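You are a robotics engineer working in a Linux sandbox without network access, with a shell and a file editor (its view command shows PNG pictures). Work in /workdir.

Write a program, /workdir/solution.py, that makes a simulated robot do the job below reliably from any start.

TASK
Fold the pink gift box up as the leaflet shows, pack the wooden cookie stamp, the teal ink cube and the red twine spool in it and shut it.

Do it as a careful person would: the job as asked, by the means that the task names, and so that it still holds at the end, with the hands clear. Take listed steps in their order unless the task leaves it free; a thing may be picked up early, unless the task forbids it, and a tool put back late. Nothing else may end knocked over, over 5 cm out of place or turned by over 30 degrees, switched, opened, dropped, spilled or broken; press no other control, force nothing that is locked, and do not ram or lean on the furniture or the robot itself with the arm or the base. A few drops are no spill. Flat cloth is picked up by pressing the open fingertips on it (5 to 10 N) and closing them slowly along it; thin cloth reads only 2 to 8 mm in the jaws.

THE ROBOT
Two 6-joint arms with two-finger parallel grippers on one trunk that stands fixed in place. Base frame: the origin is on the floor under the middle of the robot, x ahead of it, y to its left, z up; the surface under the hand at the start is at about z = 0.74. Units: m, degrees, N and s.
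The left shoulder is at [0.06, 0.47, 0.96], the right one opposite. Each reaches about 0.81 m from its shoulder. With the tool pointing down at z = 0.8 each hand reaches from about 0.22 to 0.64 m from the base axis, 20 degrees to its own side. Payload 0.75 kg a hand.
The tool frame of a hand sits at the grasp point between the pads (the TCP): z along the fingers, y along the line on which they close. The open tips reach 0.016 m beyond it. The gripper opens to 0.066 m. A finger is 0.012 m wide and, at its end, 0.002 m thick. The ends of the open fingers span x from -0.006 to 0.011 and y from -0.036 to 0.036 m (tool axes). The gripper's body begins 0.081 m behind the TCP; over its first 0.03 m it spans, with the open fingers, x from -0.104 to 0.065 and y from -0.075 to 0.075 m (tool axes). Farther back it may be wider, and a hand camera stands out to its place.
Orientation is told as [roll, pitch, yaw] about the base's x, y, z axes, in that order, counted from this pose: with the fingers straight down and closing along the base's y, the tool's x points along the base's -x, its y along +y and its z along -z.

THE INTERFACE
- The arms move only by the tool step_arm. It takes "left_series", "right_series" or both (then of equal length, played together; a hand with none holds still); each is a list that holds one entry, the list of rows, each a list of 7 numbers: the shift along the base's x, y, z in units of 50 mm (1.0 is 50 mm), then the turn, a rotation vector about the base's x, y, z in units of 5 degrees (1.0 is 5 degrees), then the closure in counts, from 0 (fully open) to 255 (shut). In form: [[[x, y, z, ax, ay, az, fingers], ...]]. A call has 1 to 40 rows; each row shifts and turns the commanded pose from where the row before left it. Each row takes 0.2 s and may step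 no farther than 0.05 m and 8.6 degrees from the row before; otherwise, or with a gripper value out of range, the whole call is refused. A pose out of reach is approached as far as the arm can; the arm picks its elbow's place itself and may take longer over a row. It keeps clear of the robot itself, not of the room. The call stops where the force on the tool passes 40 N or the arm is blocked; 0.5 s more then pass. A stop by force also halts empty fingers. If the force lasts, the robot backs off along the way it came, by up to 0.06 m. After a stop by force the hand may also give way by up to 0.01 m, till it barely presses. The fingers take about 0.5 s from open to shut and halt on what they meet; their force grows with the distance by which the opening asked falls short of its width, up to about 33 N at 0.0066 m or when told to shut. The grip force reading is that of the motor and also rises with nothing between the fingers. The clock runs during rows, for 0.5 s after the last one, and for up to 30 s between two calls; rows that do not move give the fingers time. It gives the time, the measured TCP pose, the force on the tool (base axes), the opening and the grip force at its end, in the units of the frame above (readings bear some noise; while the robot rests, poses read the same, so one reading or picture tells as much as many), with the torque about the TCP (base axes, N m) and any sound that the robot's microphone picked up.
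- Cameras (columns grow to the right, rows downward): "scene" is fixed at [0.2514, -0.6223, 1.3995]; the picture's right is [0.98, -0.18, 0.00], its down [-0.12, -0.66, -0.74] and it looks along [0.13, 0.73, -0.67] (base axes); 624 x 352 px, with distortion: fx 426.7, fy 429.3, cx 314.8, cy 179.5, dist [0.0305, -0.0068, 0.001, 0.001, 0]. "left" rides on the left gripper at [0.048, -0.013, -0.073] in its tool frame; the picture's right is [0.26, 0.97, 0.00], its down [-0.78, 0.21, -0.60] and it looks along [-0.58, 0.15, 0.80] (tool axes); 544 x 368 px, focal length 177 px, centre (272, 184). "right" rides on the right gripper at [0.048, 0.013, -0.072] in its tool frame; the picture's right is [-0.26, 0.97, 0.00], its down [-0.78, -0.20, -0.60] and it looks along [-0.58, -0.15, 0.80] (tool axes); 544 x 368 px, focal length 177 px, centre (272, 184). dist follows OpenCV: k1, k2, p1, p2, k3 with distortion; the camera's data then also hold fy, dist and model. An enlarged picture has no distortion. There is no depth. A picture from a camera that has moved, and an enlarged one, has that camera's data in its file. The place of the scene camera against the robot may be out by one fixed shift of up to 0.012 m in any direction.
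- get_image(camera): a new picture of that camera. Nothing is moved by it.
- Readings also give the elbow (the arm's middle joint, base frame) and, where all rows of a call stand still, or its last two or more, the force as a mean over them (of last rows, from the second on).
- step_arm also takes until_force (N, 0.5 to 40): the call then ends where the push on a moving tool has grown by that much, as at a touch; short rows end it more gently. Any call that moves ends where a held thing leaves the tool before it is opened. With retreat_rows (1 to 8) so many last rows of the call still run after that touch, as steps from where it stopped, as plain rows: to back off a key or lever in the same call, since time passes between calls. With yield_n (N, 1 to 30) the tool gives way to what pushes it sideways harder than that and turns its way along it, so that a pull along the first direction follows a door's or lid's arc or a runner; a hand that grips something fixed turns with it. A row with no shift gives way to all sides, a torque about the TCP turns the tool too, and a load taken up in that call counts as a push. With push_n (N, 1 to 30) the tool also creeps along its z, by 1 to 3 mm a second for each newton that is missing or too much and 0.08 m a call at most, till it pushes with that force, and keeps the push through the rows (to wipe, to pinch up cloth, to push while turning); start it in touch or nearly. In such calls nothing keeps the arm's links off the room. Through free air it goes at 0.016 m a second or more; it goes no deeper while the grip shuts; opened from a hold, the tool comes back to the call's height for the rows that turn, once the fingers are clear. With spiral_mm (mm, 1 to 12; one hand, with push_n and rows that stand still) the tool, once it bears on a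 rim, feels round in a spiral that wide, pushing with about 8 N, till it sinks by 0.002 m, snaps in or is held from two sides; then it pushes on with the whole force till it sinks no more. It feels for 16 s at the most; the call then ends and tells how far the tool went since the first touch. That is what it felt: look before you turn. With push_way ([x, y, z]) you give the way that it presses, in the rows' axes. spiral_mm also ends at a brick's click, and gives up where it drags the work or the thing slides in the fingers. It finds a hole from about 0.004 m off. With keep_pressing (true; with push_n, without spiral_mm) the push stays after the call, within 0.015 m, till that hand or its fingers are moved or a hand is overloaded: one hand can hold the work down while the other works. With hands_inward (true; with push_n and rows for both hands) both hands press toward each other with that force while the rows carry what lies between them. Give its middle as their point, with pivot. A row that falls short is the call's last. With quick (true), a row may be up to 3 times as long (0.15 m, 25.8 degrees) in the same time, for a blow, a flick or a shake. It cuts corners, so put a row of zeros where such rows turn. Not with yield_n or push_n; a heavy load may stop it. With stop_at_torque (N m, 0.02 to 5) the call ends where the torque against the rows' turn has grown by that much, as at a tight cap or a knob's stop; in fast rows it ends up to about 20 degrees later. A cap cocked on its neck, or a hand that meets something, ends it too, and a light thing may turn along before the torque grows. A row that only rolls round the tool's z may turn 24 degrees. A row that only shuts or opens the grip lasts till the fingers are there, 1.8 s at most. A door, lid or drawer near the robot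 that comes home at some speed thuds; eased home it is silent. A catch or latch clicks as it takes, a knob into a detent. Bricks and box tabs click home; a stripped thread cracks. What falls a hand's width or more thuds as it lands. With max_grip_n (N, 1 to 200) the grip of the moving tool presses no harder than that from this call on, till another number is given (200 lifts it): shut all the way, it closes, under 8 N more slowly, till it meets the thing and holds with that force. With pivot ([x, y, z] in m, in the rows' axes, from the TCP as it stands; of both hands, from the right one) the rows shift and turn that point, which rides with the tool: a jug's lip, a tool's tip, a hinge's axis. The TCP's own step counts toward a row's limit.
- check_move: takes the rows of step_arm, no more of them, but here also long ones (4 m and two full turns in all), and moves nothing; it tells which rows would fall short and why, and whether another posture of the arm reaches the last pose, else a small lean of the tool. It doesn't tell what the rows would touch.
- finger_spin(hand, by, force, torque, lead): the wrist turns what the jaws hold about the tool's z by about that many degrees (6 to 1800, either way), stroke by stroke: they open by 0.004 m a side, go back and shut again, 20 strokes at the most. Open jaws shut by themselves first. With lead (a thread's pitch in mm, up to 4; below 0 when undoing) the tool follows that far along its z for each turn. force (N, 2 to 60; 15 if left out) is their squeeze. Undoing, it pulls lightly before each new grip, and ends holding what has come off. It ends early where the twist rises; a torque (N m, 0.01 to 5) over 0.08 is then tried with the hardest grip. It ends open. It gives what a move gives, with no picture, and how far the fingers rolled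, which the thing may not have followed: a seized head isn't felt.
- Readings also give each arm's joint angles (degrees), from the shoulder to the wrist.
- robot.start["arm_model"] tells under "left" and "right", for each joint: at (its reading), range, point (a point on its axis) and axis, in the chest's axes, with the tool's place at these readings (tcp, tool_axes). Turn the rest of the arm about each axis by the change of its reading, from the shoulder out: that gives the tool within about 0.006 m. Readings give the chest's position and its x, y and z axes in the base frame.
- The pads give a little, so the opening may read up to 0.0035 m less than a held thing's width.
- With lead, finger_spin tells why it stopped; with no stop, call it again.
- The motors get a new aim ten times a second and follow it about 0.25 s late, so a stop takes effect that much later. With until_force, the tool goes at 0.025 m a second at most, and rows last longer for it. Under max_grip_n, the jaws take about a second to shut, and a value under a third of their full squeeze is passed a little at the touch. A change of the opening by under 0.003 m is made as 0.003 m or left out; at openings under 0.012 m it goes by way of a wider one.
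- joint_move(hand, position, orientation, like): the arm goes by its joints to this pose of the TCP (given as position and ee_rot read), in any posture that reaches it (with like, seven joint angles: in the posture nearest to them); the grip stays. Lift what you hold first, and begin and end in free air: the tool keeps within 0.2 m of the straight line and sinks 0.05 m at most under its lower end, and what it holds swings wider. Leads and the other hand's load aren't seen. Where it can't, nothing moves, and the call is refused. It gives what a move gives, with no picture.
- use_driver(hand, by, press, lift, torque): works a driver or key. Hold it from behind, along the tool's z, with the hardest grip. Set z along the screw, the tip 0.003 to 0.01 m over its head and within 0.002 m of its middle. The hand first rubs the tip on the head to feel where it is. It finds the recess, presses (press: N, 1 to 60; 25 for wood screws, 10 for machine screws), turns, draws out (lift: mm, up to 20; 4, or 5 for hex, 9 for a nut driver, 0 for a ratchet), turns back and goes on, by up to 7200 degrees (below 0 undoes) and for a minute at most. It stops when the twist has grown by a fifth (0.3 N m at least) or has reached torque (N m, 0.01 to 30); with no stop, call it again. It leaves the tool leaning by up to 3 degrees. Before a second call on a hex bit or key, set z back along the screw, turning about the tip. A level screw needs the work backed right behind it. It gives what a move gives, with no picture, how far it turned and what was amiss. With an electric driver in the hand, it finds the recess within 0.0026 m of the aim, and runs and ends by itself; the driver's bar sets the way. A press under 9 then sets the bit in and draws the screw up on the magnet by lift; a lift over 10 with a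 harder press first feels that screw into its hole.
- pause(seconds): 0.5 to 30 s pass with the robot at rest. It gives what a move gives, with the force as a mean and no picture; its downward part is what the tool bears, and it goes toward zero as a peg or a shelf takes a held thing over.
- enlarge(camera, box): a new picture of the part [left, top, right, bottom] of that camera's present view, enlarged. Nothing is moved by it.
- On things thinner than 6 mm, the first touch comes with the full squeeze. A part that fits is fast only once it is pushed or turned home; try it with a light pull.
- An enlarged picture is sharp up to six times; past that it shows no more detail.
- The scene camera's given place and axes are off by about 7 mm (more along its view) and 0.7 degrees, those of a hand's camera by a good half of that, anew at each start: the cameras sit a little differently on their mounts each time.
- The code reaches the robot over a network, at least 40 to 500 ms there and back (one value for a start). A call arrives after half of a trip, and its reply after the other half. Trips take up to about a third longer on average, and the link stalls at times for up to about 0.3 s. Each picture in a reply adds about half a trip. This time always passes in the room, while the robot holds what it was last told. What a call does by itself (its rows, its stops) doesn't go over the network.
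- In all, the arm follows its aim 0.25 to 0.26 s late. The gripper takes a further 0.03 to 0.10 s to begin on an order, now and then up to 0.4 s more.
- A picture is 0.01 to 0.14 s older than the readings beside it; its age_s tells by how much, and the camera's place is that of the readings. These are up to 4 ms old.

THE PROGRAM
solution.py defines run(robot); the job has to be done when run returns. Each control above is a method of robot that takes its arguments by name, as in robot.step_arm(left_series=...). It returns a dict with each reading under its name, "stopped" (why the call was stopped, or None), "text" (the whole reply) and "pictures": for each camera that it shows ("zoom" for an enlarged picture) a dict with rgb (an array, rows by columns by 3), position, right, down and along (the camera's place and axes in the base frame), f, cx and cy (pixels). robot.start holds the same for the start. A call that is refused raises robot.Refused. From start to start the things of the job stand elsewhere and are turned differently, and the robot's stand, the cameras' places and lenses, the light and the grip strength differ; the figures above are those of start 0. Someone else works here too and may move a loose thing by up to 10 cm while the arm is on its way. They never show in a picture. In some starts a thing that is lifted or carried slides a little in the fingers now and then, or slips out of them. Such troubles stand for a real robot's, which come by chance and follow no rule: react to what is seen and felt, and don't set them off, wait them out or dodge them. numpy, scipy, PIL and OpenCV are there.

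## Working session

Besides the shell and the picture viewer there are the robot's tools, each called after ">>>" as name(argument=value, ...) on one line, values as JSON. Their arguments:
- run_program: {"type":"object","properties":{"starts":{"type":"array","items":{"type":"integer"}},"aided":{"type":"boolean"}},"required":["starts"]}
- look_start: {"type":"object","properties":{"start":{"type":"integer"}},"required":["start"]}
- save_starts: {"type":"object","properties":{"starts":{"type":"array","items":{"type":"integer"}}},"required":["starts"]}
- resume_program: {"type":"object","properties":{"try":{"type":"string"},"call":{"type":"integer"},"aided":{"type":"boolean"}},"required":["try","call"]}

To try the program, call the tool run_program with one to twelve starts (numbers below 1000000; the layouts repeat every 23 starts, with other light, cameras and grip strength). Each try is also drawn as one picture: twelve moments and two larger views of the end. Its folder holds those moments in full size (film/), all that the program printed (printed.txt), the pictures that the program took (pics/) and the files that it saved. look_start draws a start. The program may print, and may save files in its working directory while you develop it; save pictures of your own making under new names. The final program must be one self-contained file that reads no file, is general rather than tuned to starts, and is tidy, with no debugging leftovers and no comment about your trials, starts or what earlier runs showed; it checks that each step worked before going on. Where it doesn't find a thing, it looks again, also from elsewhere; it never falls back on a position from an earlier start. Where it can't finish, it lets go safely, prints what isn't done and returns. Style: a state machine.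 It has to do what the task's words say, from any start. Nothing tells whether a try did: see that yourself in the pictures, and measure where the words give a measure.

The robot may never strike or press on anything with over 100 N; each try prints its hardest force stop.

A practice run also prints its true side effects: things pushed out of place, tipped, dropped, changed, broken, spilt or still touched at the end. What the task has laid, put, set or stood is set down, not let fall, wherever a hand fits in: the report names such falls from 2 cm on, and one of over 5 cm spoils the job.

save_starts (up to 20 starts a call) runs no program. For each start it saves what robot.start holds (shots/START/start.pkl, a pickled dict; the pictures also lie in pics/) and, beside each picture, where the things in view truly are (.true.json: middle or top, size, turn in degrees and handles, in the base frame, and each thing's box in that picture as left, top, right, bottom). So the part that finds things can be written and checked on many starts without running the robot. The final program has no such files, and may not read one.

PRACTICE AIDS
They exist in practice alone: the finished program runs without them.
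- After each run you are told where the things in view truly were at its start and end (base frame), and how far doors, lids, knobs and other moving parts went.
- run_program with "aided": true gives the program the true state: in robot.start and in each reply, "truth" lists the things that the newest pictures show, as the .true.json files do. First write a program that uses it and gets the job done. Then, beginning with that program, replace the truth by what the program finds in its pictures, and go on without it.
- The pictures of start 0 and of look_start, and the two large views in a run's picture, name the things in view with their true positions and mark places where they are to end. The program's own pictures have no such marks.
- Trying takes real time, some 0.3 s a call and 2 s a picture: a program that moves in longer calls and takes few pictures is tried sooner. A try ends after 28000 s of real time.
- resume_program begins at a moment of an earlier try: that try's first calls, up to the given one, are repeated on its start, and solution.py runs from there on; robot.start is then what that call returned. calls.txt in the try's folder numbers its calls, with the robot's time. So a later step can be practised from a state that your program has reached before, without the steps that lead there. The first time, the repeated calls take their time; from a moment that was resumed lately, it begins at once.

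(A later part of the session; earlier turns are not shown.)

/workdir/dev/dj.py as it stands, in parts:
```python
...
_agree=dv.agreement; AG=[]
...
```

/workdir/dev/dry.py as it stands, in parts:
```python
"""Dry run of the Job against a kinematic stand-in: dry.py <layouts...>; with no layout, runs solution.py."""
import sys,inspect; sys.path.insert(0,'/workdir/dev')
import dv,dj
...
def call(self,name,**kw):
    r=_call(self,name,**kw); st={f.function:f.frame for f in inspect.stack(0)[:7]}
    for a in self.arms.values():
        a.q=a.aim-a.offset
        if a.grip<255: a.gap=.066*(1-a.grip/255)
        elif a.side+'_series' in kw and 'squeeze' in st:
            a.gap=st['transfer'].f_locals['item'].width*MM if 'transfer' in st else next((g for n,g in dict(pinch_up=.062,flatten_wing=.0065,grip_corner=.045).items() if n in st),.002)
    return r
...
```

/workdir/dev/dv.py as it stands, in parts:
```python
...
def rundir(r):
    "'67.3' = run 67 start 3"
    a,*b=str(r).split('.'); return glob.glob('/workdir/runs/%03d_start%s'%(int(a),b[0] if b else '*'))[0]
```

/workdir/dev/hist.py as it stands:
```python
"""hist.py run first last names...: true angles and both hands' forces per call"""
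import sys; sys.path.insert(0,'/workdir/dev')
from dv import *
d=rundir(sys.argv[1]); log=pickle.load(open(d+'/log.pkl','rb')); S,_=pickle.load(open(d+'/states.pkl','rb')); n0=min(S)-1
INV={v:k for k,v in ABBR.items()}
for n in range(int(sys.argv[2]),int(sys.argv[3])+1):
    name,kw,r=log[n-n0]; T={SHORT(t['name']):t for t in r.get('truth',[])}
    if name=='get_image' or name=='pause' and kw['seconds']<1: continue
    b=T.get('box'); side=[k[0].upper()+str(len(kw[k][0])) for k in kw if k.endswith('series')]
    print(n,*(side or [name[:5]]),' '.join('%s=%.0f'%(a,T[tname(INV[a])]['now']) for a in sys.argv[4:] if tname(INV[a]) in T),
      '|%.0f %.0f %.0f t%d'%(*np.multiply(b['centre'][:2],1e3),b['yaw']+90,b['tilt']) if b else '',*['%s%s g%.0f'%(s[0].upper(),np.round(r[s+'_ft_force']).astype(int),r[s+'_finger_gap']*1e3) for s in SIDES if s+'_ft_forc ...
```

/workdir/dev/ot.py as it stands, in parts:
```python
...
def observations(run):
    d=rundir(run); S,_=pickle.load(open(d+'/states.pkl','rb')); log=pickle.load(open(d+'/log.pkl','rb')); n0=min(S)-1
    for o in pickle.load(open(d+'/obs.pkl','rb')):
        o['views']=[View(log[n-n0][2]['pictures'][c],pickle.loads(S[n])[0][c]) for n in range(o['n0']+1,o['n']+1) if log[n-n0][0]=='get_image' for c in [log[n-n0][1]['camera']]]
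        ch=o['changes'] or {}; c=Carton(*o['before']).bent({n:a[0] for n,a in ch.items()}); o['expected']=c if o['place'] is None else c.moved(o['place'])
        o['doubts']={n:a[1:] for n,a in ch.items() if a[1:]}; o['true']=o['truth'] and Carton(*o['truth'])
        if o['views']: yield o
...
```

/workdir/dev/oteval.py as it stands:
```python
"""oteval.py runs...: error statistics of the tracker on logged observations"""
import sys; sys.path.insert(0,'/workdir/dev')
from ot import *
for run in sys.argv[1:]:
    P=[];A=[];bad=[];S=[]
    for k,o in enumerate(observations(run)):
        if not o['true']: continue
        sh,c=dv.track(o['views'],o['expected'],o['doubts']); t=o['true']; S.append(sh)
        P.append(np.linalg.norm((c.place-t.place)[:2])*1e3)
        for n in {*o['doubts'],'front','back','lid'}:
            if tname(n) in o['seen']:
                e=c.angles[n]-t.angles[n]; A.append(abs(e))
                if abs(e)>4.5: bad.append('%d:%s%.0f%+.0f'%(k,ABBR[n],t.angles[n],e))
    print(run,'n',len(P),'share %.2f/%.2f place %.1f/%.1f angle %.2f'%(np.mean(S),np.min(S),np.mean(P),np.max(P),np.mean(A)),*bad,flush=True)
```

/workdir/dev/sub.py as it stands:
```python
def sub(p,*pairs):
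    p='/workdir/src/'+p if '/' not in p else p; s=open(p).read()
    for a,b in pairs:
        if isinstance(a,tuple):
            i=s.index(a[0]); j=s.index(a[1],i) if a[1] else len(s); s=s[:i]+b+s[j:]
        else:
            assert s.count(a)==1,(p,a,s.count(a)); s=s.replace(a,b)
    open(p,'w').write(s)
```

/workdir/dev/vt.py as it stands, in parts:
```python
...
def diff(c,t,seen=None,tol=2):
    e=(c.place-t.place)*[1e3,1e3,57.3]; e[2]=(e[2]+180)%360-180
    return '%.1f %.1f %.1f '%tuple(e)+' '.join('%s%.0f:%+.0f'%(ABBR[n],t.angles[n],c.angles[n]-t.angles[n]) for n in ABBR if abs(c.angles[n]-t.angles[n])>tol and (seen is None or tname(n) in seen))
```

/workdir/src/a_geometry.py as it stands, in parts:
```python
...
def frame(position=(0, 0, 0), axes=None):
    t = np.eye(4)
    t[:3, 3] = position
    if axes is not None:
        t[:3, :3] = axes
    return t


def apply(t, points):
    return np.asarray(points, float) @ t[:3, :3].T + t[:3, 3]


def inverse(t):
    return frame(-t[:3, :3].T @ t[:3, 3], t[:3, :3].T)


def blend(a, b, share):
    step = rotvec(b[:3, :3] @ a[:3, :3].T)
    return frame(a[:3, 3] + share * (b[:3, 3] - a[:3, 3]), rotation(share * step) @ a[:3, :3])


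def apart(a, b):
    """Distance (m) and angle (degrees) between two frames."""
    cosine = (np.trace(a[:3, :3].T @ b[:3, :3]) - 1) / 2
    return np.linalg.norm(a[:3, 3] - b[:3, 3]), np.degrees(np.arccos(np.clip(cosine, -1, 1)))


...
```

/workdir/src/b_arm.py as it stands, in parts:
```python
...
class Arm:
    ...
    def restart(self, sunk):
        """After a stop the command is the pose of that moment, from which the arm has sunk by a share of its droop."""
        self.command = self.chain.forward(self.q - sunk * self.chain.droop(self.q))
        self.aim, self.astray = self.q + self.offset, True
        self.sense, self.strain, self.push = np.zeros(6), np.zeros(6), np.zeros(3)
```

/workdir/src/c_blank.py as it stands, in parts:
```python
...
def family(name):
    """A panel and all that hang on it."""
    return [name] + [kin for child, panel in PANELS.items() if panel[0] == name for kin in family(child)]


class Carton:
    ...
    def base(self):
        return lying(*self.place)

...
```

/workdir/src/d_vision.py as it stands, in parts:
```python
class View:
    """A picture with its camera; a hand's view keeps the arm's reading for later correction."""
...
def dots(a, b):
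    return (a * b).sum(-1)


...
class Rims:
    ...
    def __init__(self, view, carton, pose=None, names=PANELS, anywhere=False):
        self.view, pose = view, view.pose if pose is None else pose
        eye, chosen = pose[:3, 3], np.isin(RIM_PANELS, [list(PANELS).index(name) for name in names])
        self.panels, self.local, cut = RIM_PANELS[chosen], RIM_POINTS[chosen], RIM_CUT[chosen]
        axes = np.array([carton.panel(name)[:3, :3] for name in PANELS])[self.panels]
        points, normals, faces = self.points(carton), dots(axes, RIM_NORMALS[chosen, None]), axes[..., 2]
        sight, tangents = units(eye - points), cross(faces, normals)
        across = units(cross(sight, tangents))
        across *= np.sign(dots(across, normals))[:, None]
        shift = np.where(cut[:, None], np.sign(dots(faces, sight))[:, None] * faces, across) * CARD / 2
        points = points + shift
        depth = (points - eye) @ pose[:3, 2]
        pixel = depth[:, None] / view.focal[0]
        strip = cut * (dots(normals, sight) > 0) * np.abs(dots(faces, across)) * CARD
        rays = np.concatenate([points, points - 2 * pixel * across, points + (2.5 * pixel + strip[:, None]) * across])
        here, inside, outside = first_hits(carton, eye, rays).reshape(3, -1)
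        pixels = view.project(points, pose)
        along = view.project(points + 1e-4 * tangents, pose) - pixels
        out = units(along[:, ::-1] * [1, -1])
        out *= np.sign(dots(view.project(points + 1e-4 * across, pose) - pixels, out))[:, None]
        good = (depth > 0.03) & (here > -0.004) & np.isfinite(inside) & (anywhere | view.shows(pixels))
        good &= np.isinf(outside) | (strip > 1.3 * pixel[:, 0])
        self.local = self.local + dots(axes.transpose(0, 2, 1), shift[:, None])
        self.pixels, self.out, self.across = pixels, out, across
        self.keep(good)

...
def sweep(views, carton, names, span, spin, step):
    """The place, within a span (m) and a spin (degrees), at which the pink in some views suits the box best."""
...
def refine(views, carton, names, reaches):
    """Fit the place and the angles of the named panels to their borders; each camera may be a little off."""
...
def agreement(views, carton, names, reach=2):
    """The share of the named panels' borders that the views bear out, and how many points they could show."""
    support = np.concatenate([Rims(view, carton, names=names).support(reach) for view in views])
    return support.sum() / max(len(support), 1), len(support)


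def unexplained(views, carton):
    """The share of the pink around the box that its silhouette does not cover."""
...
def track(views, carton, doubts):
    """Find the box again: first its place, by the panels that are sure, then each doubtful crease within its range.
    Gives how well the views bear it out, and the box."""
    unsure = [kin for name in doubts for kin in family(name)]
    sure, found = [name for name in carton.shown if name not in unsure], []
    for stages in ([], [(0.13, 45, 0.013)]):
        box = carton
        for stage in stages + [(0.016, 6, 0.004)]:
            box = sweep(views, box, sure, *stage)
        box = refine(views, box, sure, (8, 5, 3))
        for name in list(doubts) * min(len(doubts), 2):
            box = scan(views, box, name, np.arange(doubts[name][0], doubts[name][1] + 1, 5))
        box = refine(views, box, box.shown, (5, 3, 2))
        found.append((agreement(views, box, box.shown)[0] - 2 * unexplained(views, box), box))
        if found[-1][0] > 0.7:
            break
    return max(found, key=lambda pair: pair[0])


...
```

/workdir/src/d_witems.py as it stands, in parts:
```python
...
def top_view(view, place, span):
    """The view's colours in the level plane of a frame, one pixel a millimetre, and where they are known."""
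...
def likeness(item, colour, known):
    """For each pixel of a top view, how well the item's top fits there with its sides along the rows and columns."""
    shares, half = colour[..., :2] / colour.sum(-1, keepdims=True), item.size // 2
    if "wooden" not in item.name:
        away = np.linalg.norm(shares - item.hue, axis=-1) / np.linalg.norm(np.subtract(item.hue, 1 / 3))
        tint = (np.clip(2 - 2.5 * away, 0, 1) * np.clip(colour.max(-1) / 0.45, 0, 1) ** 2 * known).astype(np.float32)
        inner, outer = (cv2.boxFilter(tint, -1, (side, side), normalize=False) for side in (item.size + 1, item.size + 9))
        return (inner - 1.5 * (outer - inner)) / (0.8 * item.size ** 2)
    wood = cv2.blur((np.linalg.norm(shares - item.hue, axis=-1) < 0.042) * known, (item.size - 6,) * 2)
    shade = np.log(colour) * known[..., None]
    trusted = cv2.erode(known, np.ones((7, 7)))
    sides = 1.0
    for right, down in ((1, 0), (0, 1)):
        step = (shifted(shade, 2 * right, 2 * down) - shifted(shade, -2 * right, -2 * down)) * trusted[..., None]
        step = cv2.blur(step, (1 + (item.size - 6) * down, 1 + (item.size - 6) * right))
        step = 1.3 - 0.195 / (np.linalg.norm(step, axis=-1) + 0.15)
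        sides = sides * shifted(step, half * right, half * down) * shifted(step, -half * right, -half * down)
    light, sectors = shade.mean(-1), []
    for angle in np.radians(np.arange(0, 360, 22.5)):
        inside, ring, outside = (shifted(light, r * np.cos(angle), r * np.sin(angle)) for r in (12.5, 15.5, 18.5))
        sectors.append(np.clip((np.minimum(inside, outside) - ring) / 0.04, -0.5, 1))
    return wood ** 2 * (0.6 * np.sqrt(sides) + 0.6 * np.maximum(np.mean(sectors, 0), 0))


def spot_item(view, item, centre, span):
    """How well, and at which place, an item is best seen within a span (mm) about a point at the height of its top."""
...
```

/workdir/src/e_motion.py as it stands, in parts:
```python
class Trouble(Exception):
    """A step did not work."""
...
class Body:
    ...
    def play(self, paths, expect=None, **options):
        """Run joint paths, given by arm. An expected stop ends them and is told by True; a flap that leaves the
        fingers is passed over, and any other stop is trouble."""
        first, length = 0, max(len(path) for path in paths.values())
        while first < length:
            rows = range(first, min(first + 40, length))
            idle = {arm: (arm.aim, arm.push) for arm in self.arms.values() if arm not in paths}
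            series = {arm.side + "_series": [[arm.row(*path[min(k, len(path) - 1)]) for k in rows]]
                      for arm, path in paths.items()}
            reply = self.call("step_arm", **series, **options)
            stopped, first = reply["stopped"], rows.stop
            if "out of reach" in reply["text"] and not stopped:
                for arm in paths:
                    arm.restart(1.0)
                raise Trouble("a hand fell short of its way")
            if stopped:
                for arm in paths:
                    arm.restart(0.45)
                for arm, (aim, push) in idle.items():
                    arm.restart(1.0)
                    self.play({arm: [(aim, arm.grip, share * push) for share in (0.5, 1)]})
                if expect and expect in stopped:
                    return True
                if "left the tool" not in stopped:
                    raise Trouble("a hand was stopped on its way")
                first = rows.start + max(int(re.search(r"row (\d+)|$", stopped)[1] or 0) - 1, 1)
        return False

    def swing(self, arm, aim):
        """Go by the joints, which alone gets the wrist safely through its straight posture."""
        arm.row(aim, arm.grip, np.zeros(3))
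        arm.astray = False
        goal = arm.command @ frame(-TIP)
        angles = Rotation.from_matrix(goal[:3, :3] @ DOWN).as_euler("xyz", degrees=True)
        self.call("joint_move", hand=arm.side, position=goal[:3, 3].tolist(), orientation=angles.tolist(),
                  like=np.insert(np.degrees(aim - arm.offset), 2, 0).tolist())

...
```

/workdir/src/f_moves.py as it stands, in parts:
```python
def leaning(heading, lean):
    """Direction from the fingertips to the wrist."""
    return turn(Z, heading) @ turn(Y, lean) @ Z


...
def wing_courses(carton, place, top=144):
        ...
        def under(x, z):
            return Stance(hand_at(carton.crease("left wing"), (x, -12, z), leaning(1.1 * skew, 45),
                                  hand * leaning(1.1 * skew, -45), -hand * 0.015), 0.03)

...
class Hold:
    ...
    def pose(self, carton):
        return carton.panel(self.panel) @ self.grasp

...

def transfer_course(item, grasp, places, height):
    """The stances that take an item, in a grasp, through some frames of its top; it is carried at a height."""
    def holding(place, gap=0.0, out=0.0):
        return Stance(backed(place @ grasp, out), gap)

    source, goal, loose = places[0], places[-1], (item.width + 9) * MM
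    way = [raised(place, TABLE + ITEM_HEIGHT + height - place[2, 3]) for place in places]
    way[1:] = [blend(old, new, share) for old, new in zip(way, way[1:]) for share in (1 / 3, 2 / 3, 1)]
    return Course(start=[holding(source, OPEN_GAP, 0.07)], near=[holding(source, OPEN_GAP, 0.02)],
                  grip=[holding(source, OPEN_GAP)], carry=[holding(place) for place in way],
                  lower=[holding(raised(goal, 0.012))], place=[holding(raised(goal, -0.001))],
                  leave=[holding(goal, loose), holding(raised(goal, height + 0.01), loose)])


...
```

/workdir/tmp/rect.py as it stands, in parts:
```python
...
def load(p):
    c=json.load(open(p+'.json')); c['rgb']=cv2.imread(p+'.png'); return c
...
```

```bash
cd /workdir; python3 - <<'E'
import sys; sys.path.insert(0,'/workdir/dev')
from sub import sub
sub('e_motion.py',(("""        \"\"\"Run joint paths, given by arm.""","    def swing("),'''        """Run joint paths, given by arm. An expected stop ends them and is told by True; a flap that leaves the
        fingers, or a row that falls barely short, is passed over, and any other stop is trouble."""
        first, length = 0, max(len(path) for path in paths.values())
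        while first < length:
            rows = range(first, min(first + 40, length))
            idle = {arm: (arm.aim, arm.push) for arm in self.arms.values() if arm not in paths}
            series = {arm.side + "_series": [[arm.row(*path[min(k, len(path) - 1)]) for k in rows]]
                      for arm, path in paths.items()}
            reply = self.call("step_arm", **series, **options)
            stopped, first = reply["stopped"], rows.stop
            if "out of reach" in reply["text"] and not stopped:
                for arm in paths:
                    arm.restart(1.0)
                short = re.search(r"row (\\d+): .*short by 0.0(0[0-4]\\d*)? m and [0-5]\\.\\d+ deg", reply["text"])
                if not short:
                    raise Trouble("a hand fell short of its way")
                first = rows.start + int(short[1])
            if stopped:
                for arm in paths:
                    arm.restart(0.45)
                for arm, (aim, push) in idle.items():
                    arm.restart(1.0)
                    self.play({arm: [(aim, arm.grip, share * push) for share in (0.5, 1)]})
                if expect and expect in stopped:
                    return True
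                if "left the tool" not in stopped:
                    raise Trouble("a hand was stopped on its way")
                first = rows.start + max(int(re.search(r"row (\\d+)|$", stopped)[1] or 0) - 1, 1)
        return False

'''))
sub('f_moves.py',("""                                  hand * leaning(1.1 * skew, -45), -hand * 0.015), 0.03)""","""                                  hand * leaning(1.1 * skew, -45), -hand * 0.025), 0.05)"""),
("""    way[1:] = [blend(old, new, share) for old, new in zip(way, way[1:]) for share in (1 / 3, 2 / 3, 1)]
""","""    way[1:] = [place for old, new in zip(way, way[1:]) for place in steps_between(old, new)]
"""),
("def transfer_course(",'''def steps_between(old, new):
    """Frames that lead from one to another in steps too short for anything to pass through the box unnoticed."""
    distance, angle = apart(old, new)
    count = int(max(distance / 0.025, angle / 10)) + 1
    return [blend(old, new, (k + 1) / count) for k in range(count)]


def transfer_course('''))
E
cat dev/dry.py; python3 dev/hist.py 75.2 0 0 2>/dev/null; tail -14 runs/075_start2/printed.txt; tail -14 runs/083_start2/printed.txt
```

```text
"""Dry run of the Job against a kinematic stand-in: dry.py <layouts...>; with no layout, runs solution.py."""
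import sys,inspect; sys.path.insert(0,'/workdir/dev')
import dv,dj
from dj import *
os.chdir('/workdir/tmp'); LAY=pickle.load(open('/workdir/dev/layouts.pkl','rb'))
class Fake:
    class Refused(Exception): pass
    rows=0
    def __init__(s,k): s.start=pickle.load(open('/workdir/shots/%d/start.pkl'%k,'rb')); s.T=LAY[k]
    def __getattr__(s,name):
        def f(**kw):
            for k in('left_series','right_series'):
                if k in kw:
                    r=np.array(kw[k][0]); assert len(r)<=40
                    a,b=np.linalg.norm(r[:,:3],axis=1).max(),np.linalg.norm(r[:,3:6],axis=1).max()*5
                    if a>1 or b>8.6: print('!! ROW TOO LONG',a,b)
                    s.rows+=len(r)
            s.rows+=3+5*kw.get('seconds',0); c=kw.get('camera','scene')
            return {'t':s.rows/5,'text':'','stopped':None,'pictures':{c:s.start['pictures'][c]},**({'heard':'click click'} if 'roll_side' in [f.function for f in inspect.stack(0)[:12]] else {})}
        return f
_call=Body.call
def call(self,name,**kw):
    r=_call(self,name,**kw); st={f.function:f.frame for f in inspect.stack(0)[:7]}
    for a in self.arms.values():
        a.q=a.aim-a.offset
        if a.grip<255: a.gap=.066*(1-a.grip/255)
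        elif a.side+'_series' in kw and 'squeeze' in st:
            a.gap=st['transfer'].f_locals['item'].width*MM if 'transfer' in st else next((g for n,g in dict(pinch_up=.062,flatten_wing=.0065,grip_corner=.045).items() if n in st),.002)
    return r
Body.call=call
def stub(F):
    b=F.T['pink gift box']; P=np.array([*b['centre'][:2],np.radians(b['yaw']+90)])
    dv.track=lambda v,c,d:(1,c); dv.sweep=lambda v,c,*a:Carton(P); dv.agreement=lambda *a:(1,99); dv.refine=lambda v,c,*a:c
    dv.lock_on=lambda v,c:type('R',(),dict(view=v))(); dv.calibrate=lambda a,f,p:(P,.1)
    t=F.T['teal ink cube']; tray=inverse(lying(*t['centre'][:2],np.radians(t['yaw'])))
    dv.bare_table=lambda v,s:(np.abs(apply(tray,[*s,0])[:2])-[.05,.125]).max()>.045
    def spot(s,view,item,centre,span):
        fn=[f.function for f in inspect.stack(0)[:4]]; t=F.T.get(item.name) or F.T['teal ink cube']
        if 'seek' in fn: s.places[item]=frame([*t['centre'][:2],.763],turn(Z,t['yaw']))
        elif 'reach_item' in fn: s.places[item]=inspect.stack(0)[1].frame.f_locals['before']
        else: s.places[item]=s.carton.base
        return True
    DevJob.spot=spot
if len(sys.argv)>1:
    for k in map(int,sys.argv[1:]):
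        F=Fake(k); stub(F); print('== layout',k); play(F)
else:
    import runpy; F=Fake(16); stub(F); runpy.run_path('/workdir/solution.py')['run'](F)
0 start  |321 235 24 t0 L[-1  0  0] g66 R[0 0 0] g66
     stamp 1.40 [386. 220.] err 1 1 yaw -3 tilt0
[545 1094s] crease_tuck
     Rt=80 |366 224 -188  ~ 0.99 err 1.6 -1.1 0.1 Lt78:+7 Li101:-6 Rt80:+5
     Rt=85 |365 224 -188  ~ 0.99 err 0.0 -0.7 -0.1 Lt78:+7 Li101:-6 chk 0.98/270
     tuck=60 Lw=0 |372 218 -191  ~ 0.96 err 1.3 0.2 0.3 B90:-3 lid-1:+4 Lt78:+7 Li101:-6
[584 1152s] fold_right_wing
     Lt=85 Li=95 Lw=0 Rt=80 Ri=99 Rw=172 |371 217 -190 tilt1 ~ 0.98 err 1.3 0.9 -0.4 B90:-7 lid-1:+9 Lw0:+4 Rt80:+5 Ri99:-4
[601 1187s] fold_left_wing
     tuck=60 Lt=78 Li=101 Lw=172 Rt=85 Ri=95 Rw=104 |369 221 -189 tilt1 ~ 1.00 err 3.2 -1.2 -0.1 F90:-3 B90:-4 lid0:+4 Lt78:+7 Li101:-6
[616 1215s] shut_lid
[642 1265s] check_lid
     lid=52 Lw=103 Rt=80 Ri=99 |365 222 -189  ~ 0.57 0.46 0.51 err 0.6 -0.1 0.1 B91:-6 lid52:+8 tuck59:+31 Lt78:+7 Li101:-6 Rt80:+5 Ri99:-4
Not done: the lid is not shut.
[652 1295s] end, real 2291s
     stamp 1.40 [382. 218.] err 0 -0 yaw 0 tilt0
[517 1063s] crease_tuck
     B=90 |361 222 -188  ~ 0.99 err 1.4 -0.8 0.0 Lt81:+4
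     B=90 |361 222 -188  ~ 0.99 err -0.1 -0.4 0.1 Lt81:+4 chk 0.98/282
     tuck=61 |367 217 -190  ~ 0.96 err 1.9 -0.3 0.2 B90:-3 lid-0:+4 Lt82:+3
[554 1121s] fold_right_wing
     Lt=85 Li=95 Lw=-1 Rt=81 Ri=99 Rw=172 |369 214 -190  ~ 0.96 err -0.0 0.3 -0.0 Rt81:+4 Ri99:-4
[571 1149s] fold_left_wing
     tuck=61 Lt=82 Li=98 Lw=172 Rt=85 Ri=95 Rw=104 |371 216 -189  ~ 0.94 err 2.8 -1.0 0.2 B90:-3 tuck61:+4 Lt82:+3
[587 1177s] shut_lid
[613 1228s] check_lid
     lid=91 tuck=88 Li=95 Lw=104 Rt=81 Ri=99 |369 216 -189  ~ 0.99 err -0.1 -0.1 0.1 Lt82:+3 Rt81:+4 Ri99:-4
The box is packed and shut.
[617 1237s] end, real 2150s
```

```bash
cd /workdir; for r in "75.2 622 642" "83.2 593 613"; do echo $r; python3 dev/hist.py $r lid tuck B F Lw Rw; done; grep -n "shut_lid" runs/083_start7/printed.txt runs/075_start8/printed.txt runs/067_start12/printed.txt; diff <(sed -n '/^def shut_courses/,/^def transfer_course/p' keep/src_075/f_moves.py) <(sed -n '/^def shut_courses/,/^def transfer_course/p' keep/src_083/f_moves.py)
```

```text
75.2 622 642
622 L4 lid=0 tuck=73 B=90 Lw=172 Rw=104 |358 228 172 t1 L[ 0 -2  4] g66 R[-1 -2  8] g7
623 L2 lid=1 tuck=84 B=90 Lw=172 Rw=104 |357 228 172 t1 L[-1 -1  6] g66 R[ 0 -1  8] g7
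624 L2 lid=1 tuck=96 B=90 Lw=172 Rw=104 |357 228 172 t1 L[-1 -1  5] g66 R[ 1 -1  8] g7
625 L1 lid=1 tuck=108 B=90 Lw=172 Rw=104 |357 228 172 t1 L[ 0 -1  7] g54 R[1 0 8] g7
626 L6 lid=0 tuck=115 B=90 Lw=172 Rw=104 |357 228 172 t0 L[-1  2  5] g49 R[0 0 7] g7
627 R3 lid=0 tuck=115 B=90 Lw=172 Rw=104 |358 228 172 t0 L[0 2 7] g49 R[-1 -7 -3] g7
628 R12 lid=-0 tuck=115 B=90 Lw=108 Rw=104 |358 228 172 t0 L[0 1 6] g49 R[ 3  6 -6] g59
629 L1 lid=-0 tuck=115 B=90 Lw=108 Rw=104 |358 228 172 t0 L[ 3 -2 10] g49 R[ 3  8 -5] g59
630 L4 lid=18 tuck=115 B=91 F=90 Lw=108 Rw=104 |358 228 172 t0 L[-2  5  7] g48 R[ 2  7 -5] g59
631 L4 lid=39 tuck=115 B=91 F=90 Lw=108 Rw=104 |355 227 172 t0 L[-3  3  5] g47 R[ 4  7 -5] g59
632 L4 lid=61 tuck=115 B=91 F=90 Lw=107 Rw=104 |351 228 171 t0 L[-6  3  4] g46 R[ 3  6 -5] g59
633 L3 lid=60 tuck=92 B=91 F=90 Lw=103 Rw=103 |351 227 172 t0 L[ 7 -5  0] g61 R[ 3  5 -5] g59
634 L3 lid=64 tuck=68 B=91 F=90 Lw=103 Rw=103 |352 227 172 t0 L[ 7 -4  0] g65 R[ 3  4 -4] g59
635 L1 lid=71 tuck=68 B=91 F=90 Lw=103 Rw=103 |352 227 172 t0 L[ 6 -3  0] g65 R[ 3  5 -4] g59
636 L2 lid=82 tuck=68 B=91 F=90 Lw=103 Rw=103 |352 227 172 t0 L[-7  4  3] g65 R[ 2  4 -4] g59
637 L3 lid=85 tuck=62 B=91 F=90 Lw=103 Rw=103 |350 228 172 t0 L[ 2 -2  7] g65 R[ 2  5 -4] g59
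638 pause lid=85 tuck=59 B=91 F=90 Lw=103 Rw=103 |350 228 172 t0 L[ 1 -3  7] g65 R[ 1  4 -3] g59
639 L6 lid=52 tuck=59 F=90 Lw=103 Rw=103 |352 229 172 t0 L[ 0 -1 -4] g65 R[ 2  2 -4] g59
640 R3 lid=52 tuck=59 B=91 F=90 Lw=103 Rw=103 |352 229 172 t0 L[-1  0 -4] g65 R[ 4  7 -5] g66
641 joint lid=52 tuck=59 B=91 F=90 Lw=103 Rw=103 |352 229 172 t0 L[ 1 -1 -4] g65 R[ 5  7 -3] g66
642 R10 lid=52 tuck=59 B=91 F=90 Lw=103 Rw=103 |352 229 172 t0 L[ 1 -1 -3] g65 R[5 5 2] g66
83.2 593 613
593 L3 lid=-0 tuck=73 B=90 Lw=172 Rw=104 |358 224 172 t0 L[ 0 -1  4] g66 R[ 1 -2 10] g7
594 L1 lid=-0 tuck=83 B=90 Lw=172 Rw=104 |358 224 172 t0 L[ 0 -2  5] g66 R[ 0 -3  9] g7
595 L1 lid=-0 tuck=94 B=90 Lw=172 Rw=104 |358 224 172 t0 L[ 0 -2  6] g66 R[ 0 -2  9] g7
596 L1 lid=-0 tuck=108 B=90 Lw=172 Rw=104 |358 224 172 t1 L[ 3 -1  7] g55 R[ 1 -2  9] g7
597 L6 lid=-1 tuck=115 B=90 Lw=172 Rw=104 |358 224 172 t0 L[ 0 -1  6] g49 R[ 1 -2  9] g7
598 R3 lid=-1 tuck=115 B=90 Lw=172 Rw=104 |358 224 172 t0 L[-1  1  7] g49 R[ 1 -6 -3] g7
599 R12 lid=-1 tuck=115 B=90 Lw=108 Rw=104 |359 224 172 t0 L[0 0 6] g49 R[ 3  7 -4] g58
600 L1 lid=-1 tuck=115 B=90 Lw=108 Rw=104 |359 224 172 t0 L[ 2  0 11] g49 R[ 4  6 -5] g58
601 L5 lid=21 tuck=115 B=91 F=90 Lw=108 Rw=104 |359 224 172 t0 L[-4  5  5] g48 R[ 4  7 -5] g58
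602 L5 lid=45 tuck=115 B=91 F=90 Lw=108 Rw=104 |358 223 172 t0 L[-6  5  4] g47 R[ 3  4 -5] g58
603 L5 lid=69 tuck=115 B=91 F=90 Lw=107 Rw=104 |356 224 172 t0 L[-7  6  4] g46 R[ 1  5 -4] g58
604 L3 lid=67 tuck=104 B=91 F=90 Lw=103 Rw=103 |357 223 172 t0 L[ 6 -4  1] g60 R[ 2  4 -3] g58
605 L2 lid=69 tuck=104 B=91 F=90 Lw=103 Rw=103 |359 222 172 t0 L[ 6 -4  1] g66 R[ 3  4 -3] g58
606 L1 lid=76 tuck=101 B=91 F=90 Lw=103 Rw=103 |359 222 172 t0 L[ 1 -1  6] g66 R[ 2  4 -4] g58
607 L2 lid=85 tuck=94 B=91 F=89 Lw=103 Rw=103 |359 222 172 t0 L[-8  5  4] g66 R[ 2  4 -4] g58
608 L3 lid=91 tuck=88 B=91 F=89 Lw=103 Rw=103 |357 224 172 t0 L[ 1 -1  5] g66 R[ 1  3 -4] g58
609 pause lid=91 tuck=88 B=91 F=89 Lw=103 Rw=103 |357 224 172 t0 L[ 1 -2  6] g66 R[ 1  3 -3] g58
610 L6 lid=91 tuck=88 F=89 Lw=103 Rw=103 |356 224 172 t0 L[ 0  1 -5] g66 R[ 2  3 -3] g58
611 R3 lid=91 tuck=88 F=89 Lw=103 Rw=103 |356 224 172 t0 L[ 0  0 -4] g66 R[ 5  7 -5] g66
612 joint lid=91 tuck=88 F=89 Lw=103 Rw=103 |356 224 172 t0 L[ 1 -1 -3] g66 R[ 6  7 -2] g66
613 R11 lid=91 tuck=88 F=89 Lw=103 Rw=103 |356 224 172 t0 L[ 3 -2 -3] g66 R[5 4 1] g66
runs/083_start7/printed.txt:82:[627 1209s] shut_lid
runs/075_start8/printed.txt:107:[839 1629s] shut_lid
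runs/067_start12/printed.txt:75:[579 1124s] shut_lid
20c20,21
<             pose = leaned(carton.bent({"lid": lid}).flap("lid"), spot, steep, -(gap or width * MM) / 2)
---
>             back = np.interp(lid, (rest, 70), (carton.angles["back"], 90))
>             pose = leaned(carton.bent({"back": back, "lid": lid}).flap("lid"), spot, steep, -(gap or width * MM) / 2)
28,30c29,31
<             swing=[cornering(lid, force=4) for lid in np.linspace(rest, 65, 7)],
<             press=[cornering(67, steep + 10, width * MM + 0.01), cornering(71, steep + 28, OPEN_GAP),
<                    cornering(79, 85, OPEN_GAP), last],
---
>             swing=[cornering(lid, force=4) for lid in np.linspace(rest, 70, 7)],
>             press=[cornering(71, steep + 18, width * MM + 0.008), cornering(74, steep + 34, OPEN_GAP),
>                    cornering(80, 87, OPEN_GAP), last],
```

```bash
cd /workdir; cat > dev/itemeval.py <<'E'
"""itemeval.py runs: item scores in all hand pictures that were taken for spotting"""
import sys; sys.path.insert(0,'/workdir/dev')
from dj import *
def cases(run):
    d=rundir(run); S,_=pickle.load(open(d+'/states.pkl','rb')); log=pickle.load(open(d+'/log.pkl','rb')); n0=min(S)-1
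    snaps=pickle.load(open(d+'/snaps.pkl','rb')); obs={n for o in pickle.load(open(d+'/obs.pkl','rb')) for n in range(o['n0']+1,o['n']+1)}
    for n in sorted(S):
        name,kw,r=log[n-n0]
        if name!='get_image' or n in obs or kw['camera']=='scene': continue
        V,state,*_=pickle.loads(snaps[max(k for k in snaps if k<n)])
        if state not in('find_items','next_item','fetch_item','stow_item'): continue
        v=View(r['pictures'][kw['camera']],pickle.loads(S[n])[0][kw['camera']]); T={t['name']:t for t in r['truth']}
        for it in (ITEMS if state=='find_items' else V['unpacked'][:1]):
            if it.name in T: yield n,state,v,it,apply(V['G'],T[it.name]['centre']),V['carton']
if __name__=='__main__':
    for run in sys.argv[1:]:
        out=[]
        for n,state,v,it,c,box in cases(run):
            inside=(np.abs(apply(inverse(box.base),c)[:2])<[.05,.08]).all()
            sc,P=dv.spot_item(v,it,np.array([c[0]+.02,c[1]-.02,TABLE+ITEM_HEIGHT+.002]),130); e=np.linalg.norm(P[:2,3]-c[:2])*1e3
            out.append('%d%s%s:%.2f%s'%(n,it.name.split()[-1][:2],'*'*int(inside),sc,'(e%.0f)'%e if e>4 else ''))
        print(run,*out,flush=True)
E
python3 dev/itemeval.py 83.4 83.2 > tmp/i1.txt & python3 dev/itemeval.py 83.7 75.2 75.8 67.12 > tmp/i2.txt; wait; cat tmp/i?.txt
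python3 - <<'E'
import sys; sys.path.insert(0,'/workdir/dev')
from itemeval import *
for n,state,v,it,c,box in cases('83.4'):
    if n==484:
        col,known=top_view(v,frame([c[0],c[1],TABLE+.021],box.base[:3,:3]),24); sh=col[...,:2]/col.sum(-1,keepdims=True)
        print(np.round(sh[::6,::6,0],2)); print(np.round(sh[::6,::6,1],2)); print(np.round(col[::6,::6].max(-1),2)); print(known[::6,::6].mean())
E
```

```text
83.4 59cu:1.19 59sp:1.05 59st:1.27 443cu:1.21 446cu:1.04 468cu:1.10 484cu*:0.54(e12) 487cu*:0.00(e194) 491cu*:0.00(e194) 496cu*:0.00(e194) 500cu*:0.41(e10) 504cu*:0.00(e194) 508cu*:0.00(e194) 512cu*:0.00(e194) 516cu*:0.53 529cu*:0.00(e194) 533cu*:0.00(e194) 537cu*:0.00(e194) 541cu*:0.41(e10) 545cu*:0.00(e194) 549cu*:0.00(e194) 553cu*:0.00(e194) 557cu*:0.54(e6) 570cu*:0.00(e194) 574cu*:0.00(e194) 578cu*:0.00(e194) 582cu*:0.42(e10) 586cu*:0.00(e194) 590cu*:0.00(e194) 594cu*:0.00(e194) 598cu*:0.53(e7) 611cu*:0.00(e194) 615cu*:0.00(e194) 619cu*:0.00(e194) 623cu*:0.42(e10) 627cu*:0.00(e194) 631cu*:0.00(e194) 635cu*:0.00(e194) 639cu*:0.53(e12) 652cu*:0.00(e194) 656cu*:0.00(e194) 660cu*:0.00(e194) 664cu*:0.44(e9) 668cu*:0.00(e194) 672cu*:0.00(e194) 676cu*:0.00(e194) 680cu*:0.54(e6) 693cu*:0.00(e194) 697cu*:0.00(e194) 701cu*:0.00(e194) 705cu*:0.41(e6) 709cu*:0.00(e194) 713cu*:0.00(e194) 717cu*:0.00(e194) 721cu*:0.53(e7) 734cu*:0.00(e194) 738cu*:0.00(e194) 742cu*:0.00(e194) 746cu*:0.41(e11) 750cu*:0.00(e194) 754cu*:0.00(e194) 758cu*:0.00(e194) 762cu*:0.50(e9) 775cu*:0.00(e194) 779cu*:0.00(e194) 783cu*:0.00(e194) 787cu*:0.42(e10) 791cu*:0.00(e194) 795cu*:0.00(e194) 799cu*:0.00(e194) 803cu*:0.46(e13) 816cu*:0.00(e194) 820cu*:0.00(e194) 824cu*:0.00(e194) 828cu*:0.42(e10) 832cu*:0.00(e194) 836cu*:0.00(e194) 840cu*:0.00(e194) 844cu*:0.53(e9) 857cu*:0.00(e194) 861cu*:0.00(e194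) 865cu*:0.00(e194) 869cu*:0.39(e10) 873cu*:0.00(e194) 877cu*:0.00(e194) 881cu*:0.00(e194) 885cu*:0.49(e8) 898cu*:0.00(e194) 902cu*:0.00(e194) 906cu*:0.00(e194) 910cu*:0.44(e10) 914cu*:0.00(e194) 918cu*:0.00(e194) 922cu*:0.00(e194) 926cu*:0.50(e9) 939cu*:0.00(e194) 943cu*:0.00(e194) 947cu*:0.00(e194) 951cu*:0.43(e10) 955cu*:0.00(e194) 959cu*:0.00(e194) 963cu*:0.00(e194) 967cu*:0.52(e6) 980cu*:0.00(e194) 984cu*:0.00(e194) 988cu*:0.00(e194) 992cu*:0.41(e12) 996cu*:0.00(e194) 1000cu*:0.00(e194) 1004cu*:0.00(e194) 1008cu*:0.50(e9)
83.2 57cu:1.19 57sp:1.03 57st:1.14 393cu:1.21 396cu:1.10 417cu:1.10 432cu*:0.72(e7) 437sp:1.08 440sp:1.09(e5) 460sp:1.09 471sp*:1.09 476st:1.24 479st:1.33 500st:0.94 517st*:1.42
83.7 58cu:1.08 58sp:1.01 58st:1.13 430cu:1.16 433cu:1.08 449cu:1.12 464cu*:0.75(e5) 469sp:0.00(e147) 472sp:1.09 499sp:1.09 515sp*:1.07 520st:0.88 523st:1.24(e6) 542st:1.11 556st*:1.41
75.2 57cu:1.18 57sp:1.03 57st:1.15 416cu:1.21 419cu:1.08 440cu:1.10 456cu*:0.87(e5) 461sp:1.08 464sp:1.05(e4) 483sp:1.08 499sp*:1.08 504st:1.28 507st:1.36 528st:1.14 545st*:1.38
75.8 59cu:1.19 59sp:1.04 59st:1.22 641cu:1.17 644cu:0.99 664cu:1.12 679cu*:0.90 684sp:1.05 687sp:1.09 707sp:1.09 724sp*:1.08 729st:1.28 732st:1.30 751st:0.93 767st*:1.41
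67.12 61cu:1.08 61sp:0.98 61st:0.91(e5) 386cu:1.15 389cu:1.08 410cu:1.04 426cu*:0.85 430sp:1.04 433sp:1.09 454sp:1.07 470sp*:1.07 474st:1.37 477st:1.36 498st:0.95 512st*:1.37
[[0.41 0.43 0.45 0.48 0.48 0.47 0.48 0.47 0.44]
 [0.42 0.42 0.26 0.21 0.21 0.22 0.27 0.45 0.43]
 [0.42 0.35 0.14 0.15 0.14 0.23 0.14 0.36 0.43]
 [0.44 0.34 0.15 0.29 0.15 0.22 0.15 0.37 0.43]
 [0.44 0.34 0.15 0.26 0.15 0.21 0.14 0.38 0.42]
 [0.43 0.33 0.15 0.26 0.16 0.22 0.14 0.4  0.44]
 [0.44 0.35 0.16 0.15 0.15 0.16 0.16 0.4  0.43]
 [0.44 0.45 0.45 0.44 0.44 0.43 0.43 0.43 0.43]
 [0.45 0.46 0.48 0.47 0.46 0.46 0.46 0.43 0.45]]
[[0.28 0.27 0.26 0.25 0.26 0.26 0.25 0.26 0.28]
 [0.28 0.28 0.37 0.4  0.4  0.4  0.38 0.27 0.28]
 [0.28 0.32 0.43 0.43 0.44 0.39 0.44 0.34 0.28]
 [0.27 0.33 0.43 0.36 0.44 0.4  0.44 0.33 0.27]
 [0.27 0.33 0.43 0.37 0.44 0.41 0.45 0.31 0.27]
 [0.27 0.33 0.43 0.37 0.44 0.4  0.44 0.31 0.27]
 [0.27 0.32 0.43 0.43 0.44 0.44 0.44 0.3  0.29]
 [0.27 0.27 0.27 0.28 0.27 0.28 0.28 0.28 0.28]
 [0.27 0.26 0.25 0.26 0.26 0.26 0.27 0.28 0.27]]
[[0.75 0.63 0.52 0.35 0.24 0.22 0.23 0.21 0.12]
 [0.68 0.54 0.43 0.36 0.31 0.23 0.2  0.14 0.11]
 [0.62 0.36 0.53 0.47 0.42 0.48 0.31 0.07 0.09]
 [0.57 0.33 0.51 0.63 0.41 0.43 0.31 0.07 0.08]
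 [0.55 0.33 0.51 0.58 0.41 0.4  0.32 0.07 0.08]
 [0.57 0.34 0.5  0.65 0.42 0.43 0.32 0.08 0.08]
 [0.58 0.4  0.5  0.46 0.41 0.35 0.32 0.1  0.1 ]
 [0.59 0.52 0.41 0.33 0.25 0.21 0.17 0.14 0.1 ]
 [0.54 0.49 0.41 0.33 0.24 0.2  0.18 0.14 0.08]]
0.41975307
```

```bash
cd /workdir; python3 - <<'E'
import sys; sys.path.insert(0,'/workdir/dev')
from sub import sub
sub('d_witems.py',("np.clip(colour.max(-1) / 0.45, 0, 1) ** 2 * known).astype(np.float32)","np.clip(colour.max(-1) / (0.66 * max(item.hue)), 0, 1) ** 2).astype(np.float32)"))
sub('/workdir/dev/itemeval.py',("        if state not in(","        if n>790 or state=='next_item' and n>500 or state not in("))
E
python3 dev/itemeval.py 83.4 83.2 83.10 > tmp/i1.txt & python3 dev/itemeval.py 83.7 75.2 75.8 67.12 > tmp/i2.txt; wait; cat tmp/i?.txt
```

```text
83.4 59cu:1.19 59sp:1.05 59st:1.27 443cu:1.21 446cu:1.04 468cu:1.10 484cu*:1.17 487cu*:0.00(e127) 491cu*:0.00(e194) 496cu*:0.00(e194) 500cu*:1.08
83.2 57cu:1.19 57sp:1.03 57st:1.14 393cu:1.21 396cu:0.97 417cu:1.10 432cu*:1.20 437sp:1.08 440sp:1.07(e5) 460sp:1.09 471sp*:1.05 476st:1.24 479st:1.33 500st:0.94 517st*:1.42
83.10 58cu:1.15 58sp:1.04 58st:1.22 411cu:1.23 414cu:0.96 436cu:1.07 453cu*:1.17 458sp:1.07 461sp:1.07 487sp:1.08 502sp:1.06 507st:0.09(e122) 510st:1.40 526st:1.04 529st:1.04 549st:0.94 552st:1.02 578st:1.15
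83.7 58cu:1.03 58sp:1.01 58st:1.13 430cu:1.16 433cu:1.00 449cu:1.12 464cu*:1.18 469sp:0.00(e147) 472sp:1.09 499sp:1.09 515sp*:1.05 520st:0.88 523st:1.24(e6) 542st:1.11 556st*:1.41
75.2 57cu:1.18 57sp:1.03 57st:1.15 416cu:1.21 419cu:0.96 440cu:1.10 456cu*:1.21 461sp:1.08 464sp:1.05(e4) 483sp:1.08 499sp*:1.05 504st:1.28 507st:1.36 528st:1.14 545st*:1.38
75.8 59cu:1.19 59sp:1.04 59st:1.22 641cu:1.17 644cu:1.00 664cu:1.12 679cu*:1.19 684sp:1.05 687sp:1.09 707sp:1.09 724sp*:1.06 729st:1.28 732st:1.30 751st:0.93 767st*:1.41
67.12 61cu:1.02 61sp:0.98 61st:0.91(e5) 386cu:1.15 389cu:1.08 410cu:1.04 426cu*:1.15 430sp:1.04 433sp:1.09 454sp:1.07 470sp*:1.01 474st:1.37 477st:1.36 498st:0.95 512st*:1.37
```

```bash
cd /workdir; python3 - <<'E'
import sys; sys.path.insert(0,'/workdir/dev')
from sub import sub
sub('d_vision.py',(("    for stages in ([], [(0.13, 45, 0.013)]):","        for name in list(doubts)"),'''    for far in (False, True):
        box = sweep(views, carton, sure, 0.13, 45, 0.013) if far else carton
        fits = [refine(views, sweep(views, box, sure, 0.016, 6, 0.004), sure, (8, 5, 3)), refine(views, box, sure, (4, 3))]
        box = max(fits, key=lambda fit: agreement(views, fit, sure, 1)[0] - unexplained(views, fit))
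'''))
E
(python3 dev/oteval.py 83.9 83.7 83.2 83.4 > tmp/e1a.txt 2>&1 &  python3 dev/oteval.py 83.6 83.10 75.1 75.8 > tmp/e1b.txt 2>&1; wait); echo; cat tmp/e1?.txt
```

```text
83.9 n 10 share 0.97/0.94 place 1.0/1.6 angle 2.06 5:F0+6 6:F0+5 7:F-0+7 8:F-0+6 9:F-0+7
83.7 n 32 share 0.92/0.60 place 2.1/3.7 angle 1.34 13:Li1-5 24:lid-0+6
83.2 n 31 share 0.96/0.81 place 1.2/7.4 angle 1.56 4:lid1+5 12:Li1-6 29:tuck61-6 29:Rw104-39
83.4 n 39 share 0.97/0.73 place 1.4/3.7 angle 1.17 6:lid1+5 6:B72-5 7:lid0+6 7:B72-5 10:lid9+5 11:lid12+6 11:F90+6 11:B64-10 17:F90+5
83.6 n 29 share 0.95/0.71 place 1.4/2.9 angle 1.23 25:lid3+6 26:lid3+8 26:B91-6
83.10 n 27 share 0.94/0.81 place 1.2/4.6 angle 1.09 8:B63-5
75.1 n 28 share 0.94/0.74 place 2.4/4.8 angle 1.21 5:B69-6 5:lid-0+7 8:lid11+7
75.8 n 48 share 0.96/0.76 place 1.8/8.9 angle 1.61 5:lid1+5 18:F91+6 18:lid-1+5 21:F91+6 21:lid-1+5 23:Lt71-27 27:Lt76-31 45:B90-7 45:lid0+8 46:lid0+6 46:tuck56-11
```

```bash
cd /workdir; python3 - <<'E'
import sys; sys.path.insert(0,'/workdir/dev')
from ot import *
for run,k in (('83.2',29),('75.8',46),('75.8',45),('83.7',30)):
    O=list(observations(run)); o=O[k]; V=o['views']; c=o['expected']; d=o['doubts']
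    unsure=[kin for name in d for kin in family(name)]; sure=[n for n in c.shown if n not in unsure]
    fits=[refine(V,sweep(V,c,sure,0.016,6,0.004),sure,(8,5,3)),refine(V,c,sure,(4,3)),c,o['true']]
    print(run,k,d,apply(inverse(c.base),V[0].pose[:3,3]))
    for f in fits: print('  ',diff(f,o['true'],o['seen'],3),np.round(_agree(V,f,sure,1) if 0 else dv.agreement(V,f,sure,1),2),'%.3f'%unexplained(V,f))
E
```

```text
83.2 29 {'right wing': (60, 120), 'tuck': (30, 100)} [-0.08 -0.13  0.37]
   -7.1 1.0 0.6 Lt82:+3 [  0.95 145.  ] 0.000
   -7.1 1.0 0.5 Lt82:+3 [  0.95 143.  ] 0.000
   -2.5 -1.5 -1.1 Lt82:+3 [  0.92 149.  ] 0.000
   0.0 0.0 0.0  [  0.98 149.  ] 0.000
75.8 46 {'right wing': (60, 120), 'tuck': (30, 100)} [-0.07 -0.13  0.36]
   0.2 -0.3 0.3 B90:-4 lid0:+8 Lt78:+7 Li101:-6 [  0.98 157.  ] 0.000
   0.3 -0.4 0.3 B90:-4 lid0:+8 Lt78:+7 Li101:-6 [  0.99 155.  ] 0.001
   2.9 -2.3 -1.9 B90:-7 lid0:+8 Lt78:+7 Li101:-6 [  0.85 166.  ] 0.000
   0.0 0.0 0.0  [  0.97 161.  ] 0.000
75.8 45 {'left wing': (-10, 35)} [0.09 0.24 0.31]
   1.4 1.1 0.1 B90:-6 lid0:+6 Lt78:+7 Lw0:+10 Rt80:+5 Ri100:-4 [  0.98 254.  ] 0.000
   1.4 1.1 0.2 B90:-5 lid0:+5 Lt78:+7 Lw0:+10 Rt80:+5 Ri100:-4 [  0.98 254.  ] 0.000
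   -3.4 0.3 0.0 Lt78:+7 Lw0:+10 Rt80:+5 Ri100:-4 [  0.9 241. ] 0.000
   0.0 0.0 0.0  [  0.89 242.  ] 0.000
83.7 30 {'right wing': (60, 120), 'tuck': (30, 100)} [-0.14 -0.15  0.34]
   0.0 -1.1 -0.1 Lt81:+4 Li98:-3 Lw172:+4 [  0.94 169.  ] 0.000
   -0.2 -1.1 -0.2 Lt81:+4 Li98:-3 [  0.93 171.  ] 0.000
   -5.6 -1.9 -1.8 Lt81:+4 Li98:-3 [  0.67 183.  ] 0.002
   0.0 0.0 0.0  [  0.93 178.  ] 0.000
```

```bash
cd /workdir; python3 - <<'E'
import sys; sys.path.insert(0,'/workdir/dev')
from sub import sub
sub('d_vision.py',("""        good &= np.isinf(outside) | (strip > 1.3 * pixel[:, 0])
""","""        good &= (np.isinf(outside) | (strip > 1.3 * pixel[:, 0])) & (np.abs(dots(faces, sight)) > 0.12)
"""))
E
(python3 dev/oteval.py 83.9 83.7 83.2 83.4 > tmp/e1a.txt 2>&1 &  python3 dev/oteval.py 83.6 83.10 75.1 75.8 > tmp/e1b.txt 2>&1; wait); echo; cat tmp/e1?.txt
```

```text
83.9 n 10 share 0.97/0.94 place 1.0/1.6 angle 2.01 5:F0+6 6:F0+5 7:F-0+7 8:F-0+6 9:F-0+7
83.7 n 32 share 0.91/0.30 place 2.1/3.6 angle 1.28 25:lid-0+7
83.2 n 31 share 0.96/0.81 place 1.0/2.0 angle 1.40 4:lid1+5 28:Lw-1+21 28:lid-1+5
83.4 n 39 share 0.96/0.72 place 1.4/3.7 angle 1.36 6:lid1+5 6:B72-5 7:lid0+6 7:B72-5 10:lid9+5 11:F90+6 11:lid12+6 11:B64-10 17:F90+7 21:Rbe91-6
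83.6 n 29 share 0.96/0.58 place 1.5/2.9 angle 1.46 12:Lbe94-9 25:lid3+6 26:lid3+8 26:B91-6 28:lid3+5
83.10 n 27 share 0.88/-0.24 place 3.2/31.2 angle 1.26 8:B63-5 10:Lbe93-8
75.1 n 28 share 0.96/0.74 place 1.9/4.1 angle 1.40 5:lid-0+7 5:B69-6 8:lid11+7 16:B92+8
75.8 n 48 share 0.97/0.85 place 1.8/5.1 angle 1.56 5:lid1+5 11:Lbe92-7 15:B92+8 23:Lt71-27 27:Lt76-31 36:Ri1-7 46:lid0+6 46:tuck56-6
```

```bash
cd /workdir; python3 - <<'E'
import sys; sys.path.insert(0,'/workdir/dev')
from sub import sub
sub('d_vision.py',("& (np.abs(dots(faces, sight)) > 0.12)","& (cut | (np.abs(dots(faces, sight)) > 0.1))"))
E
(python3 dev/oteval.py 83.7 83.2 83.4 > tmp/e1a.txt 2>&1 &  python3 dev/oteval.py 83.6 83.10 75.1 75.8 > tmp/e1b.txt 2>&1; wait); echo; cat tmp/e1?.txt
```

```text
83.7 n 32 share 0.94/0.76 place 2.1/3.8 angle 1.20 13:Li1-5
83.2 n 31 share 0.96/0.81 place 1.0/3.6 angle 1.27 4:lid1+5 12:Li1-6
83.4 n 39 share 0.96/0.77 place 1.4/3.7 angle 1.38 6:B72-5 6:lid1+5 7:B72-5 7:lid0+6 10:lid9+5 11:B64-10 11:lid12+6 11:F90+6 21:Rbe91+9
83.6 n 29 share 0.95/0.63 place 1.4/2.9 angle 1.25 25:lid3+6 26:B91-6 26:lid3+8
83.10 n 27 share 0.88/-0.71 place 3.2/57.0 angle 1.12 8:B63-5 23:B91-5
75.1 n 28 share 0.94/0.74 place 1.9/4.1 angle 1.48 5:lid-0+7 5:B69-6 8:lid11+7 16:B92+8
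75.8 n 48 share 0.96/0.74 place 1.7/5.8 angle 1.54 5:lid1+5 15:lid-1+5 23:Lt71-27 27:Lt76-31 45:lid0+7 45:B90-6 46:lid0+5
```

```bash
cd /workdir; python3 - <<'E'
import sys; sys.path.insert(0,'/workdir/dev')
from ot import *
O=list(observations('83.10'))
for k in range(21,27):
    o=O[k]; V=o['views']; c=o['expected']; t=time.time()
    sh,f=dv.track(V,c,o['doubts']); print(k,len(V),'%.2f'%sh,'exp',diff(c,o['true'],o['seen'],9),'| got',diff(f,o['true'],o['seen'],9),'%.1fs'%(time.time()-t))
E
```

```text
21 1 0.98 exp 1.7 0.7 -0.2  | got -0.4 -1.7 0.1  0.4s
22 2 0.95 exp -2.2 -3.0 -0.3  | got 1.6 0.0 0.1  0.6s
23 3 -0.71 exp -151.2 -53.6 -61.7  | got -15.7 54.8 -90.2  1.8s
24 3 0.87 exp -124.5 -64.0 59.9  | got 1.6 0.6 -0.1  1.9s
25 1 0.83 exp 1.2 0.8 -0.0  | got 0.0 0.8 0.1  0.4s
26 1 0.83 exp -0.3 0.8 0.1  | got 0.2 0.7 0.1  0.4s
```

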